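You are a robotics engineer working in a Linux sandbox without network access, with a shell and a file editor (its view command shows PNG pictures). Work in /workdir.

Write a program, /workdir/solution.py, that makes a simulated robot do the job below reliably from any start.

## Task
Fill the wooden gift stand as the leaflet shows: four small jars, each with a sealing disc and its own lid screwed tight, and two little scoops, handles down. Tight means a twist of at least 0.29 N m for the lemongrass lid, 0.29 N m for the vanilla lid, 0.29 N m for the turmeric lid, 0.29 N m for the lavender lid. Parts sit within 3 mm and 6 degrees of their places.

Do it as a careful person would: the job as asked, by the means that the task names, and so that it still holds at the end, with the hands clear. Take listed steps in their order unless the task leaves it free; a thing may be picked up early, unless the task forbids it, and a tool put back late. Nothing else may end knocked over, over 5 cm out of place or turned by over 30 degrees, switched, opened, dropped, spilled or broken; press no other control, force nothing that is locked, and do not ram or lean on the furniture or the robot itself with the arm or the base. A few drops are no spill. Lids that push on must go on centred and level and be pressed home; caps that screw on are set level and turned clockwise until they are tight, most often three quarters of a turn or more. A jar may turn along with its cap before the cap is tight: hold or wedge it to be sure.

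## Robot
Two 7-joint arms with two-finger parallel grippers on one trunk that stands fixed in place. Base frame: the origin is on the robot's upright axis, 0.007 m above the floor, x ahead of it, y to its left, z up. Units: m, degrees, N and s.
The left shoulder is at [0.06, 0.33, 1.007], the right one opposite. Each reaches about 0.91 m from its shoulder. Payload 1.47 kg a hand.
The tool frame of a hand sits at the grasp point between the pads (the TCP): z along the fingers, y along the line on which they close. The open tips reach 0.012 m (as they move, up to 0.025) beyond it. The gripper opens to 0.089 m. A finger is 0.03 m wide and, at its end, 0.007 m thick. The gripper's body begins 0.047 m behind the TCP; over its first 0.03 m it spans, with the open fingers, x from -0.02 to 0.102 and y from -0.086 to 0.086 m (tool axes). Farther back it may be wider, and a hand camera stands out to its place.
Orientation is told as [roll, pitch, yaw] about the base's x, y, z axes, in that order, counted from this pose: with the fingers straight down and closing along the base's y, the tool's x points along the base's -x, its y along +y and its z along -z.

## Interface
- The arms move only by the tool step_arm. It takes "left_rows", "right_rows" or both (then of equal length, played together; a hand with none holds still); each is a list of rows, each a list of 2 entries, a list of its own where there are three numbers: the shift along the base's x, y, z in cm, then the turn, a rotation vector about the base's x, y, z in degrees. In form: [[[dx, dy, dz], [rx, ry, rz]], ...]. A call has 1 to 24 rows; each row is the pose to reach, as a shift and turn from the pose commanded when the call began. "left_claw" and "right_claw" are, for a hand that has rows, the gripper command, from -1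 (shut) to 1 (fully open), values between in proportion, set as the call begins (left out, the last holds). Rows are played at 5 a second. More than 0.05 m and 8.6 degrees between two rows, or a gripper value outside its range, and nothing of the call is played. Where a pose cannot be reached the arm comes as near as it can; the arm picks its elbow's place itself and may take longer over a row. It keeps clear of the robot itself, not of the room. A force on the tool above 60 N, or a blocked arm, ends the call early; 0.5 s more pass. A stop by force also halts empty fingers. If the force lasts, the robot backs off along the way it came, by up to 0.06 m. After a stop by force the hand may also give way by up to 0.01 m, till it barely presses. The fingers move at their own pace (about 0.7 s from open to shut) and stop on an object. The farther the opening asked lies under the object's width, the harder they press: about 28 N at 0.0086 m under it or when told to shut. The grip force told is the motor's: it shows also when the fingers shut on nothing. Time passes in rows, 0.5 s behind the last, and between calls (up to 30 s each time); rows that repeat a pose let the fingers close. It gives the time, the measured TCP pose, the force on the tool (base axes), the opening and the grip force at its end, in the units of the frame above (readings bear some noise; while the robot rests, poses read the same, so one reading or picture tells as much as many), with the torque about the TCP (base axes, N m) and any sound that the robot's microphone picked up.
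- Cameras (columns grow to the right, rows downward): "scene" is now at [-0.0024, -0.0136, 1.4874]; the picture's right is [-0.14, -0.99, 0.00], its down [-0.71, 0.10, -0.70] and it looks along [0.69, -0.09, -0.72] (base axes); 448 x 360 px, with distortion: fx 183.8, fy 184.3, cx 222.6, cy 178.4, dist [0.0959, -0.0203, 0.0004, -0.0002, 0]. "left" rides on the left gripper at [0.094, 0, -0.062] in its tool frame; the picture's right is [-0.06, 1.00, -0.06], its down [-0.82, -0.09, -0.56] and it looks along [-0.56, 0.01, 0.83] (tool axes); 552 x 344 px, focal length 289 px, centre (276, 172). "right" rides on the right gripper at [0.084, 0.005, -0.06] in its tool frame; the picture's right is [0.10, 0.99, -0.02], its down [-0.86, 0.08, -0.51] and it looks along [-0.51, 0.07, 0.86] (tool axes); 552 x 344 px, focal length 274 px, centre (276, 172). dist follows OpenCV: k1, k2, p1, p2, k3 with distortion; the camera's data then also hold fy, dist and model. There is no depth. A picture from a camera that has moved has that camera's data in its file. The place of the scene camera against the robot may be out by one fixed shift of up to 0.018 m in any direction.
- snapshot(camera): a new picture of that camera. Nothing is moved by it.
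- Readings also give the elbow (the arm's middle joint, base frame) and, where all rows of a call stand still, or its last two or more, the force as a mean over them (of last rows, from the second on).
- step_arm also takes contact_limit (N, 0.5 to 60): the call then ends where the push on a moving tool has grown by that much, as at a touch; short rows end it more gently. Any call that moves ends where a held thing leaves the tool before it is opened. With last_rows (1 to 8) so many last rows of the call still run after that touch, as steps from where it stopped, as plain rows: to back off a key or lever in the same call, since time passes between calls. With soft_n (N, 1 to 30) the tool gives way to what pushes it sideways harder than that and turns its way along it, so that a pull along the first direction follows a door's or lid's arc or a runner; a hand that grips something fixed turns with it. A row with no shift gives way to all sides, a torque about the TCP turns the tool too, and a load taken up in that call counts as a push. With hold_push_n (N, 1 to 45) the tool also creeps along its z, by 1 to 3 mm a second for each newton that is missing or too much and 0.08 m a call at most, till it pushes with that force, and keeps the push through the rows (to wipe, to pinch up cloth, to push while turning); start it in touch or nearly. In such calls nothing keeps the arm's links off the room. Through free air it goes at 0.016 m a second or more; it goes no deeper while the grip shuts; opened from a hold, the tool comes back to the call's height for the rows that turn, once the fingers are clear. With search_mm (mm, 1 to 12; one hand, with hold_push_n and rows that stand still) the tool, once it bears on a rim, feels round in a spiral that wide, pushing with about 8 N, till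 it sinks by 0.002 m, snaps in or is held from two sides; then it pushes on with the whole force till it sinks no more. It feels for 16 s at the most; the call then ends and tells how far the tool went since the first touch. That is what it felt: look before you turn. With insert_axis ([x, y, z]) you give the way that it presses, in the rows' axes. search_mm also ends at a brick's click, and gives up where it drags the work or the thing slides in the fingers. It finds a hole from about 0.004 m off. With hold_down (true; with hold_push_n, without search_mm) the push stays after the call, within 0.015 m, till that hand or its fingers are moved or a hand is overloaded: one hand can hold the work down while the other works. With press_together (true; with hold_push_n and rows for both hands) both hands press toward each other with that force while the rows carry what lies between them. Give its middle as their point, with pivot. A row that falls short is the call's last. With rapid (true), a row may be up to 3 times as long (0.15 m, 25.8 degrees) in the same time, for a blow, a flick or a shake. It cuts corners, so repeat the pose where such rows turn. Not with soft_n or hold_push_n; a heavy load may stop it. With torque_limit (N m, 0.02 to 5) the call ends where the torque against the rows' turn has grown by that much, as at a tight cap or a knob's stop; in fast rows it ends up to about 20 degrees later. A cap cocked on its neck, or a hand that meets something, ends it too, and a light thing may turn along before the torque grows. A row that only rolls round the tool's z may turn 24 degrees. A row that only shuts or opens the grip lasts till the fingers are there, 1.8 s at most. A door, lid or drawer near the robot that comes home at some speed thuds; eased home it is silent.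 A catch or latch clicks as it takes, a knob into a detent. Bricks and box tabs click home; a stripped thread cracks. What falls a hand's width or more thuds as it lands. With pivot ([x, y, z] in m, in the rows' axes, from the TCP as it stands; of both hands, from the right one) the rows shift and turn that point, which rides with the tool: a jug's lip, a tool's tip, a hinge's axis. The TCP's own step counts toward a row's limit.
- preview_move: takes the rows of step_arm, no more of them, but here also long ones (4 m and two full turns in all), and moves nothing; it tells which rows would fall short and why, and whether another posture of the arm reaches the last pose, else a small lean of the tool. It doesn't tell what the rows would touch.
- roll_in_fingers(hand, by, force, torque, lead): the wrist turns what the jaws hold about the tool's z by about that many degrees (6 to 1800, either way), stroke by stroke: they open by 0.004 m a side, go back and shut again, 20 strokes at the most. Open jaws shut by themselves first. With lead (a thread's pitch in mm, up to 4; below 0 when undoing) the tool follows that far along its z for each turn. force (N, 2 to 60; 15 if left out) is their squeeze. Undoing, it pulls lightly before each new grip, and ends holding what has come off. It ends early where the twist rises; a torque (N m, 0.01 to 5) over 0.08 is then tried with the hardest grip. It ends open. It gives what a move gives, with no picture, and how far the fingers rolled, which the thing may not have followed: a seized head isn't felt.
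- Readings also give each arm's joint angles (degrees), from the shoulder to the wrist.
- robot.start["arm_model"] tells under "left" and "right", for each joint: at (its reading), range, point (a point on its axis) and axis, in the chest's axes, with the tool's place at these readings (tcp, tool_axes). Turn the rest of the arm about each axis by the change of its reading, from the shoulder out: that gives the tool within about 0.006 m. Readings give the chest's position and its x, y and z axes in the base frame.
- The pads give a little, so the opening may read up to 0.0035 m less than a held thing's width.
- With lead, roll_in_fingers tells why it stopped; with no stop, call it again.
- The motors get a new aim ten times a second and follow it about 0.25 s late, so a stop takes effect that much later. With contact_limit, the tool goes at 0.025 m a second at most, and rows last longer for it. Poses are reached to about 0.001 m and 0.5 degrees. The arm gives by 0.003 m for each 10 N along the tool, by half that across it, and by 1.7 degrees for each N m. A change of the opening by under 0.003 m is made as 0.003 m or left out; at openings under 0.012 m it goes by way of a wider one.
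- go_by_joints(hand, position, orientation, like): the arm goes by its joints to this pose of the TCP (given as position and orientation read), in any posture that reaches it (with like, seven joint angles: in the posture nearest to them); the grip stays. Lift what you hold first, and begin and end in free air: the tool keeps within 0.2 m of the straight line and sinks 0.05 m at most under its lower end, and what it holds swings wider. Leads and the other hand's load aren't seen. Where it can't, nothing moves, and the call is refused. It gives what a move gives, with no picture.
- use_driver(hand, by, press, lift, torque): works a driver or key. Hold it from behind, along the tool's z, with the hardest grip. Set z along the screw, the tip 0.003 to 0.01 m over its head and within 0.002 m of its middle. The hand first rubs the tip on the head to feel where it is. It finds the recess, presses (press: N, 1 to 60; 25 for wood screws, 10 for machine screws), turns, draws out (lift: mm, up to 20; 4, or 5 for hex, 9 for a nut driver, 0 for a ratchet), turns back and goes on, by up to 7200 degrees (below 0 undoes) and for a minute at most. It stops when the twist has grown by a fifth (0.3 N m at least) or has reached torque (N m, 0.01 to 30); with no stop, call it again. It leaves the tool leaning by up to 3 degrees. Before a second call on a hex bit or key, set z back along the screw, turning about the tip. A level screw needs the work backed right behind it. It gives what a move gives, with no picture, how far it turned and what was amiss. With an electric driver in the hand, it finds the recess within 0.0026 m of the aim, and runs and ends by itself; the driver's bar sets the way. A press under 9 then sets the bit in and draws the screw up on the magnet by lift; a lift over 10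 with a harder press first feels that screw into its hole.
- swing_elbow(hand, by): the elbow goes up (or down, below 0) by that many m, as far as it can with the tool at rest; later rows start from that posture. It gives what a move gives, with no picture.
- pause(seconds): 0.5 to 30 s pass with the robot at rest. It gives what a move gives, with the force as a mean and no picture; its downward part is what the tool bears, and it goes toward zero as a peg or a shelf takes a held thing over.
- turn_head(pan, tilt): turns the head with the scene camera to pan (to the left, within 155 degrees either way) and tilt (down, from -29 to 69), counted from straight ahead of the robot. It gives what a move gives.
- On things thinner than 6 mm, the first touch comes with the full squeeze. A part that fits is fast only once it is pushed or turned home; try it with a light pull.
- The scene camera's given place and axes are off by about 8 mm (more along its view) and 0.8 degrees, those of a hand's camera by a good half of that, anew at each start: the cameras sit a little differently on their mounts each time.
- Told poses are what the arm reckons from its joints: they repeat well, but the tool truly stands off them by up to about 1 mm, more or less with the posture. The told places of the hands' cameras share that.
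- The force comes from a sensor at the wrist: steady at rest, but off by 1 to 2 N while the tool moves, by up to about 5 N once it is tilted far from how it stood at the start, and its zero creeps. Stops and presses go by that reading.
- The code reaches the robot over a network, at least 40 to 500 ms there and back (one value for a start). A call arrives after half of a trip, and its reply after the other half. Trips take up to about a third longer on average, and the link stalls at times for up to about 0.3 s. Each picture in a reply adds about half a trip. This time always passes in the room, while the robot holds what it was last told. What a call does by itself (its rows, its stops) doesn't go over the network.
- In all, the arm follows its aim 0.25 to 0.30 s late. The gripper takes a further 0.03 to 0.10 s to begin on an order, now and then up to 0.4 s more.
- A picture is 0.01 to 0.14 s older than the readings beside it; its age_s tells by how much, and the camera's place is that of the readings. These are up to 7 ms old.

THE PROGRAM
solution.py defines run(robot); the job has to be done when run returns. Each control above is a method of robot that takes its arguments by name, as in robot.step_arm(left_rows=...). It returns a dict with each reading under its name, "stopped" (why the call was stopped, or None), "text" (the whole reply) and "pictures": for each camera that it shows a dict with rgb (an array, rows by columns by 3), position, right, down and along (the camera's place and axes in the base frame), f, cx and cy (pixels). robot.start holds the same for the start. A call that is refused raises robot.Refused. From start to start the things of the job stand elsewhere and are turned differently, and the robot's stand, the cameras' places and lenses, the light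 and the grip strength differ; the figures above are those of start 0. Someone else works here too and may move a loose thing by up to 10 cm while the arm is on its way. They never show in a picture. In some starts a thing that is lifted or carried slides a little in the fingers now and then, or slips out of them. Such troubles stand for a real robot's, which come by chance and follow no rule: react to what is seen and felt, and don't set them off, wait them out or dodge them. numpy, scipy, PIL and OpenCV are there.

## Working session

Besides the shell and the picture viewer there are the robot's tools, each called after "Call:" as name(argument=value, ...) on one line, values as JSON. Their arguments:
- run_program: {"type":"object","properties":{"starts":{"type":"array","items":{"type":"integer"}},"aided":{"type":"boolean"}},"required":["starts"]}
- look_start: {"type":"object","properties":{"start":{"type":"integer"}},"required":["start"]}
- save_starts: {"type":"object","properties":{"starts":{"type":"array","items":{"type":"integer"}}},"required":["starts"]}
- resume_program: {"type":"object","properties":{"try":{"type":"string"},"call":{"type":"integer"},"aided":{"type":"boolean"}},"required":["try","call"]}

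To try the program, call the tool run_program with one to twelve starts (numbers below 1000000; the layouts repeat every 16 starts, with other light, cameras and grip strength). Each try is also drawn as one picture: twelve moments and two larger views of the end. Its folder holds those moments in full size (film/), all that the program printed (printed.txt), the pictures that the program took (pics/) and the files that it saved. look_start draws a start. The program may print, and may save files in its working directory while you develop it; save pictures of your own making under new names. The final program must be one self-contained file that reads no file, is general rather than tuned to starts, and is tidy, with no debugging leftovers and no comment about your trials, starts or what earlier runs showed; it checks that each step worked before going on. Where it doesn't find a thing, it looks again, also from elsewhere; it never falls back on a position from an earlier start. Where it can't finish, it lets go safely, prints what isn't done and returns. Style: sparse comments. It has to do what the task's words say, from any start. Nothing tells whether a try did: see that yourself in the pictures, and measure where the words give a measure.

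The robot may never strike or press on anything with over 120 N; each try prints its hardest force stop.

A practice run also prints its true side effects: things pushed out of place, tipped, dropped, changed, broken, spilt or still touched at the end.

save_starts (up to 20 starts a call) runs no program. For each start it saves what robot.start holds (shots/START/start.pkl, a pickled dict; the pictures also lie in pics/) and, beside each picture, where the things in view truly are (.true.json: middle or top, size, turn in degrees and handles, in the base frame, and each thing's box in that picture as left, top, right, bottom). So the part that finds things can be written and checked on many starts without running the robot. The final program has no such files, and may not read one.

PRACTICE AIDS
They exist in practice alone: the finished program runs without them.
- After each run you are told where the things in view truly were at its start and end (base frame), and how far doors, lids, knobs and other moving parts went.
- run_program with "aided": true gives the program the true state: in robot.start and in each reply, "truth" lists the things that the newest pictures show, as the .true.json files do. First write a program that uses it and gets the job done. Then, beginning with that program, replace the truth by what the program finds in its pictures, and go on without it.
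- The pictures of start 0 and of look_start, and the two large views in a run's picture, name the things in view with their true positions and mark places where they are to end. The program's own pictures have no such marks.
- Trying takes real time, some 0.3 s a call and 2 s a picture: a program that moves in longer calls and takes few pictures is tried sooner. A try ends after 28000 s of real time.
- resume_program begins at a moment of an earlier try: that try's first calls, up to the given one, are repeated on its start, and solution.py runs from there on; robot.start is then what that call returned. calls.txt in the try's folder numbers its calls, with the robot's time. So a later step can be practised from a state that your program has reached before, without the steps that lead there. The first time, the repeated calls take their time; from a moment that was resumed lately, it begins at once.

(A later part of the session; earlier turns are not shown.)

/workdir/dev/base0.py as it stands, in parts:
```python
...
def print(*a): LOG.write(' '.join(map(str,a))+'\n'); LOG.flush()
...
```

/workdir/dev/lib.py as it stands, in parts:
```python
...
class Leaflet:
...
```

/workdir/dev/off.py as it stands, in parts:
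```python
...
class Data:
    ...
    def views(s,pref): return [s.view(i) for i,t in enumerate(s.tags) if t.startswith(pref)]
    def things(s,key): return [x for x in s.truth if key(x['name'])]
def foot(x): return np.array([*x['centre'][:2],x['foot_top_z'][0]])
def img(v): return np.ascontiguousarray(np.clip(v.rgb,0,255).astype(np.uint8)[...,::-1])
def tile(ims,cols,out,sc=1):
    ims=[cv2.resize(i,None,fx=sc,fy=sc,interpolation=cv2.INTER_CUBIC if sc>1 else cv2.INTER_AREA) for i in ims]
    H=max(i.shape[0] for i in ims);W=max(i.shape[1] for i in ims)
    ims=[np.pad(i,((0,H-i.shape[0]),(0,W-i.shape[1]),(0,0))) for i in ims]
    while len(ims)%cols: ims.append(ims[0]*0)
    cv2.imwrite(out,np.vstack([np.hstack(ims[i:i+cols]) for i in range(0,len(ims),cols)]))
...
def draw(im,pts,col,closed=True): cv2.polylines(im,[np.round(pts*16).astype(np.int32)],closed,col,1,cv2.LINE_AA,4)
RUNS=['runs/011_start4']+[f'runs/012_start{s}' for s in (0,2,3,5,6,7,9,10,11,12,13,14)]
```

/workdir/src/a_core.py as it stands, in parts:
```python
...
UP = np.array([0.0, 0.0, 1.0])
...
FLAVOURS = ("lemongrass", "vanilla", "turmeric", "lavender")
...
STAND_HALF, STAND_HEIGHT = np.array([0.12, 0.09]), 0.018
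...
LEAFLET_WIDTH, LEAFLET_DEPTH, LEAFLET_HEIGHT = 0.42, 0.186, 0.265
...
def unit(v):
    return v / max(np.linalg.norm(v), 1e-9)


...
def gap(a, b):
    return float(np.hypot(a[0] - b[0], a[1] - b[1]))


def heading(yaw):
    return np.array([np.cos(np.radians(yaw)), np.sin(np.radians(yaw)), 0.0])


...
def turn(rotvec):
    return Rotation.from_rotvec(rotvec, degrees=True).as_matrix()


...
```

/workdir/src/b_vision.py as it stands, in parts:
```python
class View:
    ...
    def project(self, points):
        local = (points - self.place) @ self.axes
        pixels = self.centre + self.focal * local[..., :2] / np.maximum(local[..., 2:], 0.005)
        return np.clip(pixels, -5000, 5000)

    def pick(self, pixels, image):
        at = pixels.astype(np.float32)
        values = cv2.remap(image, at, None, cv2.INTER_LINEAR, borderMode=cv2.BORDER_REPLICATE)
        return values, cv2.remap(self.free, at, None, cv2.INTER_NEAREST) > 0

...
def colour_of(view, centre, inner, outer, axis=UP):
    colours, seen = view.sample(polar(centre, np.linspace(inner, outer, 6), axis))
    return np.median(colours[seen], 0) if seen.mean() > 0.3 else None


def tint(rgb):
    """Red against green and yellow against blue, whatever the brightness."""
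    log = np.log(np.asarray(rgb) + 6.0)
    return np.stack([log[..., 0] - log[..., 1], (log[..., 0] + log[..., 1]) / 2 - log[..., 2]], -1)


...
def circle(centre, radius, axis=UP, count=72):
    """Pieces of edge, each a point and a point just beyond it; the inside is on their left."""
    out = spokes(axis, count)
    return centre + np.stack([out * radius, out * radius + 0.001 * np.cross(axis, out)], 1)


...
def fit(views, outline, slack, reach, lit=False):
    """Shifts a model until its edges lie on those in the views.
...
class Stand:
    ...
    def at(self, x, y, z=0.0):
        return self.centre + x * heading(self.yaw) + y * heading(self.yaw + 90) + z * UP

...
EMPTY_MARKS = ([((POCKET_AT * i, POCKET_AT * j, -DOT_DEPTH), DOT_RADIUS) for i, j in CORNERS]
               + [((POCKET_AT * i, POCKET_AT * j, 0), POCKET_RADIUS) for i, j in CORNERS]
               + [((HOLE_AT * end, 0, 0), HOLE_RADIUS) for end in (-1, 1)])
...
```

View /tmp/a.png

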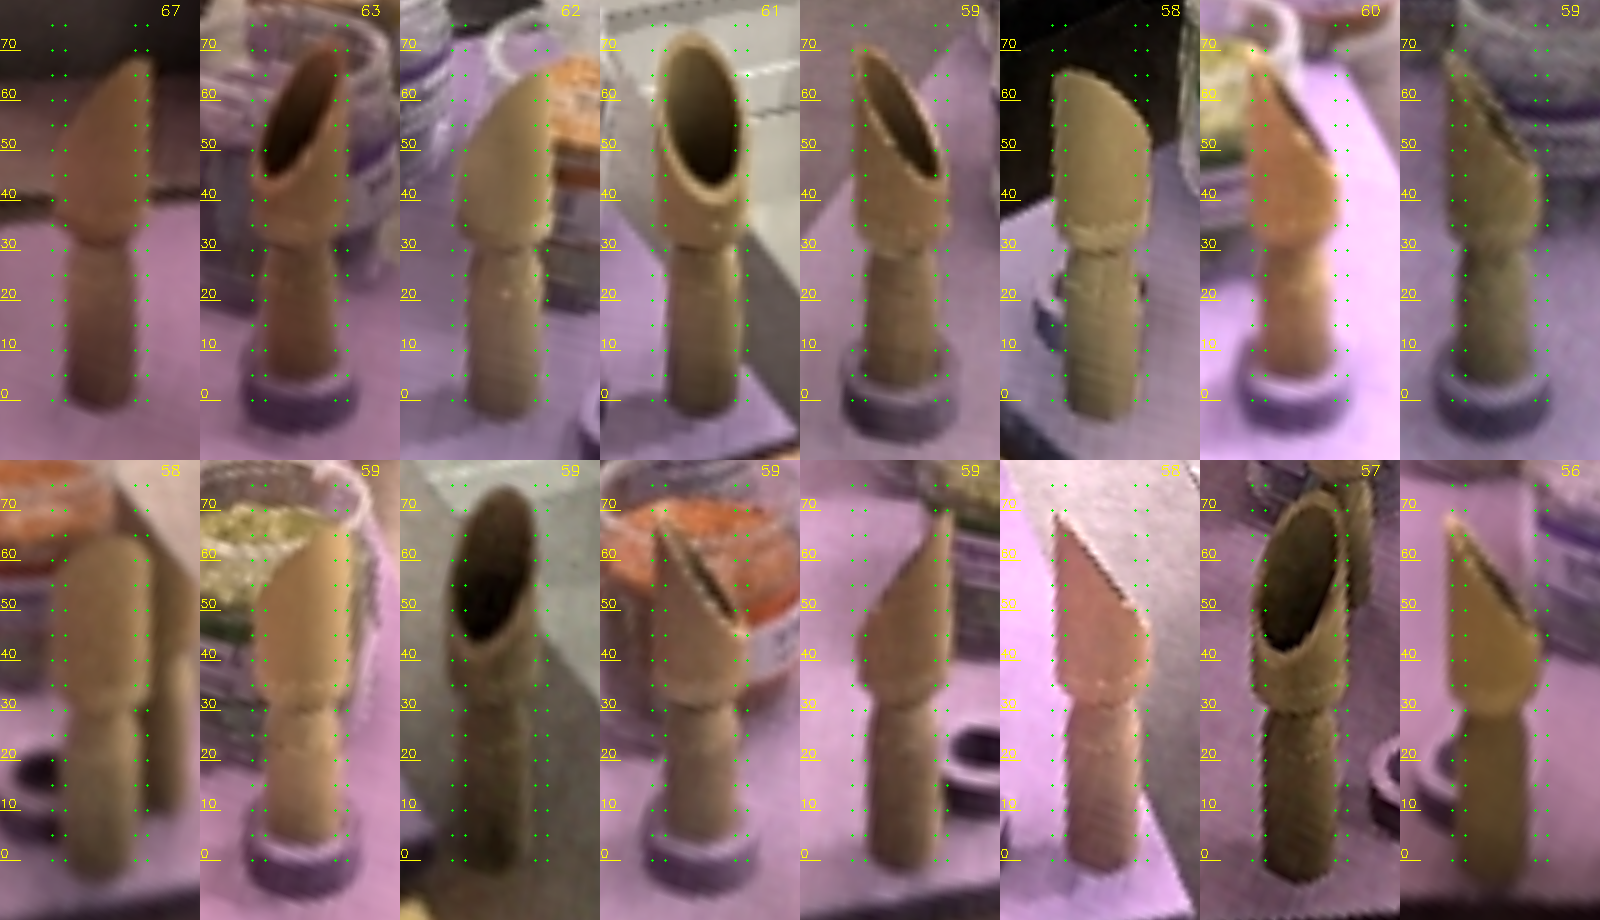

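```bash
cd /workdir && cat > /tmp/t.py <<'E'
import sys,time; sys.path.insert(0,'/workdir/dev')
from off import *
o1=[];o2=[];o3=[]
for r in RUNS:
    D=Data(r); st=D.stand
    for k,x in enumerate(D.things(lambda n:n.endswith('disc'))[2:]):
        V=[D.views(pre+x['name'])[k] for pre in ('back ','hover ')]; f=foot(x)
        d,s=fit(V,lambda d,v:circle(f+d[:3]+.0092*UP,.025+d[3]),(.01,.01,.01,.002),.0013); o1.append([*d*1000,s])
    for x in D.things(lambda n:n.split()[0] in FLAVOURS):
        V=D.views('back '+x['name'])+D.views('hover '+x['name']); f=foot(x)
        if x['tilt']: continue
        d,s=fit(V,lambda d,v:circle(f+d[:3]+.013*UP,.028+d[3]),(.01,.01,.01,.002),.0013); o2.append([*d*1000,s])
        d,s=fit(V,lambda d,v:circle(f+d[:3]+.013*UP,.0175+d[3]),(.01,.01,.01,.002),.0013,True); o3.append([*d*1000,s])
    # colours
    row=[]
    for side,tag in(('right','rsurvey'),('left','lsurvey')):
        vc=[v for v in D.views('cal') if v.arm.side==side][0]; V=D.views(tag)
        def col(p,a,b):
            c=[colour_of(v,p,a,b) for v in V]; c=[k for k in c if k is not None]; return np.median(c,0)
        dots=[tint(colour_of(vc,st.at(*m),0,.016)) for m,_ in EMPTY_MARKS[:4]]; dots=np.array([dots[i] for i in(1,3,0,2)])
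        wood=tint(colour_of(vc,st.centre,0,.015)); ref=wood
        f=lambda t:' '.join('%3d,%4d|'%tuple(np.round(100*(k-ref))) for k in t)
        if side=='right':
            L=D.things(lambda n:n.split()[0] in FLAVOURS)
            print(r[-2:],'W %3d,%3d'%tuple(100*wood),'dots',f(dots),'lids',f([tint(col(foot(x)+.013*UP,.02,.026)) for x in L]),'label',f([tint(col(foot(L[0])+.013*UP,.003,.015))]),'disc',f([tint(col(foot(D.things(lambda n:n.endswith('disc'))[1])+.009*UP,.003,.02))]))
        else: print('   W %3d,%3d'%tuple(100*wood),'dots',f(dots),'jars',f([tint(col(foot(x)+.036*UP,.006,.017)) for x in D.things(lambda n:n.startswith('small'))]))
for o in o1,o2,o3:
    o=np.array(o); print(np.median(o,0),o.std(0))
E
python3 /tmp/t.py
```

```text
t4 W  12, 55 dots -66,  -7|  -9,  56|  44, 226|  26, -87| lids -59,  -5|  -6,  41|  35, 108|  17, -91| label -12, -54| disc -17, -51|
   W  13, 50 dots -56,   9|  -4,  50|  45, 108|  16, -78| jars  -2,  -1|   6, -14|  30,  12|   4, -50|
t0 W  14, 32 dots -53,  13|  -3,  39|  43,  76|   8, -67| lids -66,  34|   0,  65|  48,  82|  15, -80| label -15, -37| disc -15, -32|
   W  13, 35 dots -57,  15|  -3,  42|  46,  86|  12, -71| jars  -2,  34|  10,  11|  39,  73|  10, -42|
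t2 W  23, 40 dots -56,  52|  -1,  52|  59,  65|   3, -82| lids -61,  -9| -16,  18|  27,  75|  10, -72| label -20, -41| disc -21, -34|
   W  16, 37 dots -69,  30|  -5,  54|  59,  92|  23, -81| jars  -2,  26|   8,   3|  44,  47|   5, -49|
t3 W  24, 54 dots -71,  33|  -8,  57|  56, 133|  15, -97| lids -74,  12| -13,  49|  36,  67|   3,-100| label -25, -58| disc -28, -53|
   W   6, 33 dots -62,  12|  -3,  58|  51, 120|  14, -81| jars  -8,  17|   4,   6|  27,  57|   5, -45|
t5 W  19, 36 dots -47,  23|  -3,  36|  46,  74|   7, -68| lids -58,  22|  -5,  58|  42,  82|  12, -81| label -12, -37| disc -15, -32|
   W  25, 22 dots -50,  16|  -4,  33|  42,  59|   3, -63| jars  -3,  19|   4,   2|  31,  35|   2, -34|
t6 W  22, 38 dots -50,  27|  -4,  36|  52,  63|  11, -67| lids -70,  10|  -6,  65|  32,  87|  12, -75| label -20, -38| disc -19, -32|
   W  19, 29 dots -52,  25|   1,  42|  49,  51|   4, -66| jars  -2,  29|   9,  11|  37,  48|   9, -33|
t7 W  22, 37 dots -53,  30|  -1,  38|  51,  46|   3, -69| lids -66,  16| -10,  49|  31,  79|   5, -75| label -22, -39| disc -19, -28|
   W  13, 35 dots -51,  20|  -3,  35|  45,  57|   6, -65| jars -11,  35|   3,  23|  27,  85|   5, -30|
t9 W  18, 33 dots -48,   7|  -8,  28|  37,  94|  18, -61| lids -53,   7|  -2,  26|  38,  50|   8, -75| label -18, -46| disc -15, -37|
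   W  18, 36 dots -57,  -2|  -5,  49|  42, 144|  18, -76| jars  -3,  21|   8,   8|  30,  58|  11, -43|
10 W  17, 43 dots -60,   3|  -5,  51|  48, 140|  16, -80| lids -52, -10|  -4,  41|  33,  89|   8, -76| label -12, -44| disc -16, -42|
   W  11, 38 dots -59,  10|  -5,  52|  45, 116|  14, -76| jars   0,  16|   9,  -2|  38,  30|   9, -44|
11 W  17, 30 dots -60,  30|   0,  45|  65,  76|   4, -78| lids -62,   0| -13,  39|  23,  63|   4, -72| label -20, -35| disc -23, -34|
   W  20, 35 dots -69,  41|  -1,  55|  65,  73|   3, -85| jars -16,  12|  -3,   3|  18,  42|  -4, -38|
12 W  30, 70 dots -71, -10| -16,  39|  43, 212|  19,-100| lids -71, -32| -13,  13|  32,  57|   3,-108| label -26, -77| disc -25, -67|
   W  16, 35 dots -63,  -1|  -9,  46|  45, 162|  20, -85| jars  -3,  14|   8,   1|  37,  51|  10, -48|
13 W  22, 40 dots -55,  19|  -4,  43|  53, 101|  11, -74| lids -67,  11|  -7,  53|  37, 101|  12, -78| label -19, -44| disc -17, -35|
   W  14, 36 dots -57,  19|  -1,  46|  51,  72|   9, -73| jars  -4,  22|   5,   6|  29,  52|   6, -38|
14 W  21, 28 dots -54,  33|  -1,  44|  54,  82|  11, -72| lids -70,   6| -12,  59|  27, 115|  12, -75| label -19, -35| disc -17, -30|
   W   8, 27 dots -48,  18|   0,  39|  43,  65|   9, -63| jars  -8,  23|   1,  12|  20,  57|   4, -32|
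[-0.2523 -0.2572 -0.4552  0.1969  1.    ] [0.3678 0.4493 0.5776 0.0682 0.0664]
[-0.0593 -0.2704 -0.5945  0.3847  0.8958] [0.4498 0.4548 0.7956 0.2018 0.094 ]
[-0.0068 -0.114   0.3337  0.2213  1.    ] [0.4545 0.4709 0.5623 0.0657 0.1083]
```

```bash
cd /workdir && cat > /tmp/t.py <<'E'
import sys,time; sys.path.insert(0,'/workdir/dev')
from off import *
def spot_leaflet(views, near):
    slope = np.array([LEAFLET_DEPTH, 0, LEAFLET_HEIGHT]); wide=np.array([0,LEAFLET_WIDTH,0])
    border = np.r_[np.linspace(.03,.6,10)[:,None]*wide, np.linspace(.04,.9,14)[:,None]*slope]
    inward = np.r_[[unit(slope)]*10,[unit(wide)]*14]
    best=np.r_[near,0.]
    for span,step,yspan,ystep in((.2,.005,24,2),(.012,.001,3,.5)):
        g=np.arange(-span,span+1e-6,step); shifts=np.array(list(product(g,g,[0])))+best[:3]
        res=[]
        for yaw in best[3]+np.arange(-yspan,yspan+.1,ystep):
            tot=0
            for v in views:
                white=np.log(cv2.GaussianBlur(v.rgb.min(-1),(0,0),1)+10)
                (a,sa),(b,sb)=[v.pick(v.project(shifts[:,None]+(border+k*(step*.5+.002)*inward)@turn(yaw*UP).T),white) for k in(1,-1)]
                tot=tot+(np.tanh((a-b)/.4)*(sa&sb)).mean(1)/len(views)
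            res.append((tot.max(),*shifts[tot.argmax()],yaw))
        sc,*best=max(res); best=np.array(best)
        if span>.1: second=max([r[0] for r in res if gap(r[1:3],best)>.02]+[0]); first=sc
    return Leaflet(best[:3],best[3]),(first,second,sc)
ims=[]
for r in RUNS:
    D=Data(r); V=D.views('leaflet')+D.views('lsurvey')[:1]; t=time.time()
    lf,sc=spot_leaflet(V,D.stand.centre+[-.08,.42,-STAND_HEIGHT])
    L=D.known.get('jar leaflet')
    if L:
        ly=L['yaw']+90; c=np.array([*L['centre'][:2],D.stand.table])
        print(r[-7:],np.round(sc,2),np.round(1000*(c-lf.corner)@turn(lf.yaw*UP)),lf.yaw-ly,round(time.time()-t,1),np.round(lf.corner-D.stand.centre,3),lf.yaw)
    v=V[1]; im=img(v); s=turn(lf.yaw*UP)@[LEAFLET_DEPTH,0,LEAFLET_HEIGHT]; w=heading(lf.yaw+90)*.42
    draw(im,v.project(np.array([lf.corner+w,lf.corner,lf.corner+s])),(0,0,255),False); ims.append(im)
tile(ims[:9],3,'/tmp/a.png')
E
python3 /tmp/t.py
```

```text
_start4 [0.63 0.27 0.57] [ 96. 212.   0.] -1.0 2.2 [-0.141  0.38  -0.018] 2.0
_start0 [0.67 0.27 0.63] [ 95. 211.   0.] -0.5 2.1 [-0.08   0.402 -0.018] -2.5
_start2 [0.63 0.3  0.6 ] [ 96. 210.   0.] -0.5 2.1 [-0.07   0.415 -0.018] -7.5
_start3 [0.69 0.24 0.65] [ 94. 211.   0.] -1.0 2.0 [-0.079  0.397 -0.018] -4.0
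_start5 [0.62 0.32 0.61] [ 96. 211.   0.] -0.5 2.0 [-0.102  0.388 -0.018] 2.5
_start7 [0.71 0.33 0.69] [ 96. 209.   0.] 0.5 1.9 [-0.056  0.4   -0.018] -5.5
_start9 [0.74 0.29 0.7 ] [ 94. 211.   0.] -1.5 1.9 [-0.081  0.389 -0.018] 0.5
start10 [0.75 0.42 0.67] [ 97. 209.   0.] 0.0 1.8 [-0.08   0.415 -0.018] -6.0
start11 [0.6  0.29 0.58] [ 97. 211.   0.] -0.5 1.8 [-0.047  0.389 -0.018] -5.5
start12 [0.68 0.27 0.61] [ 97. 210.   0.] 0.0 1.8 [-0.087  0.404 -0.018] -1.0
start13 [0.74 0.36 0.69] [ 94. 211.   0.] 0.0 2.0 [-0.11   0.385 -0.018] 0.0
start14 [0.68 0.39 0.66] [ 96. 210.   0.] 0.0 2.0 [-0.097  0.381 -0.018] 2.0
```

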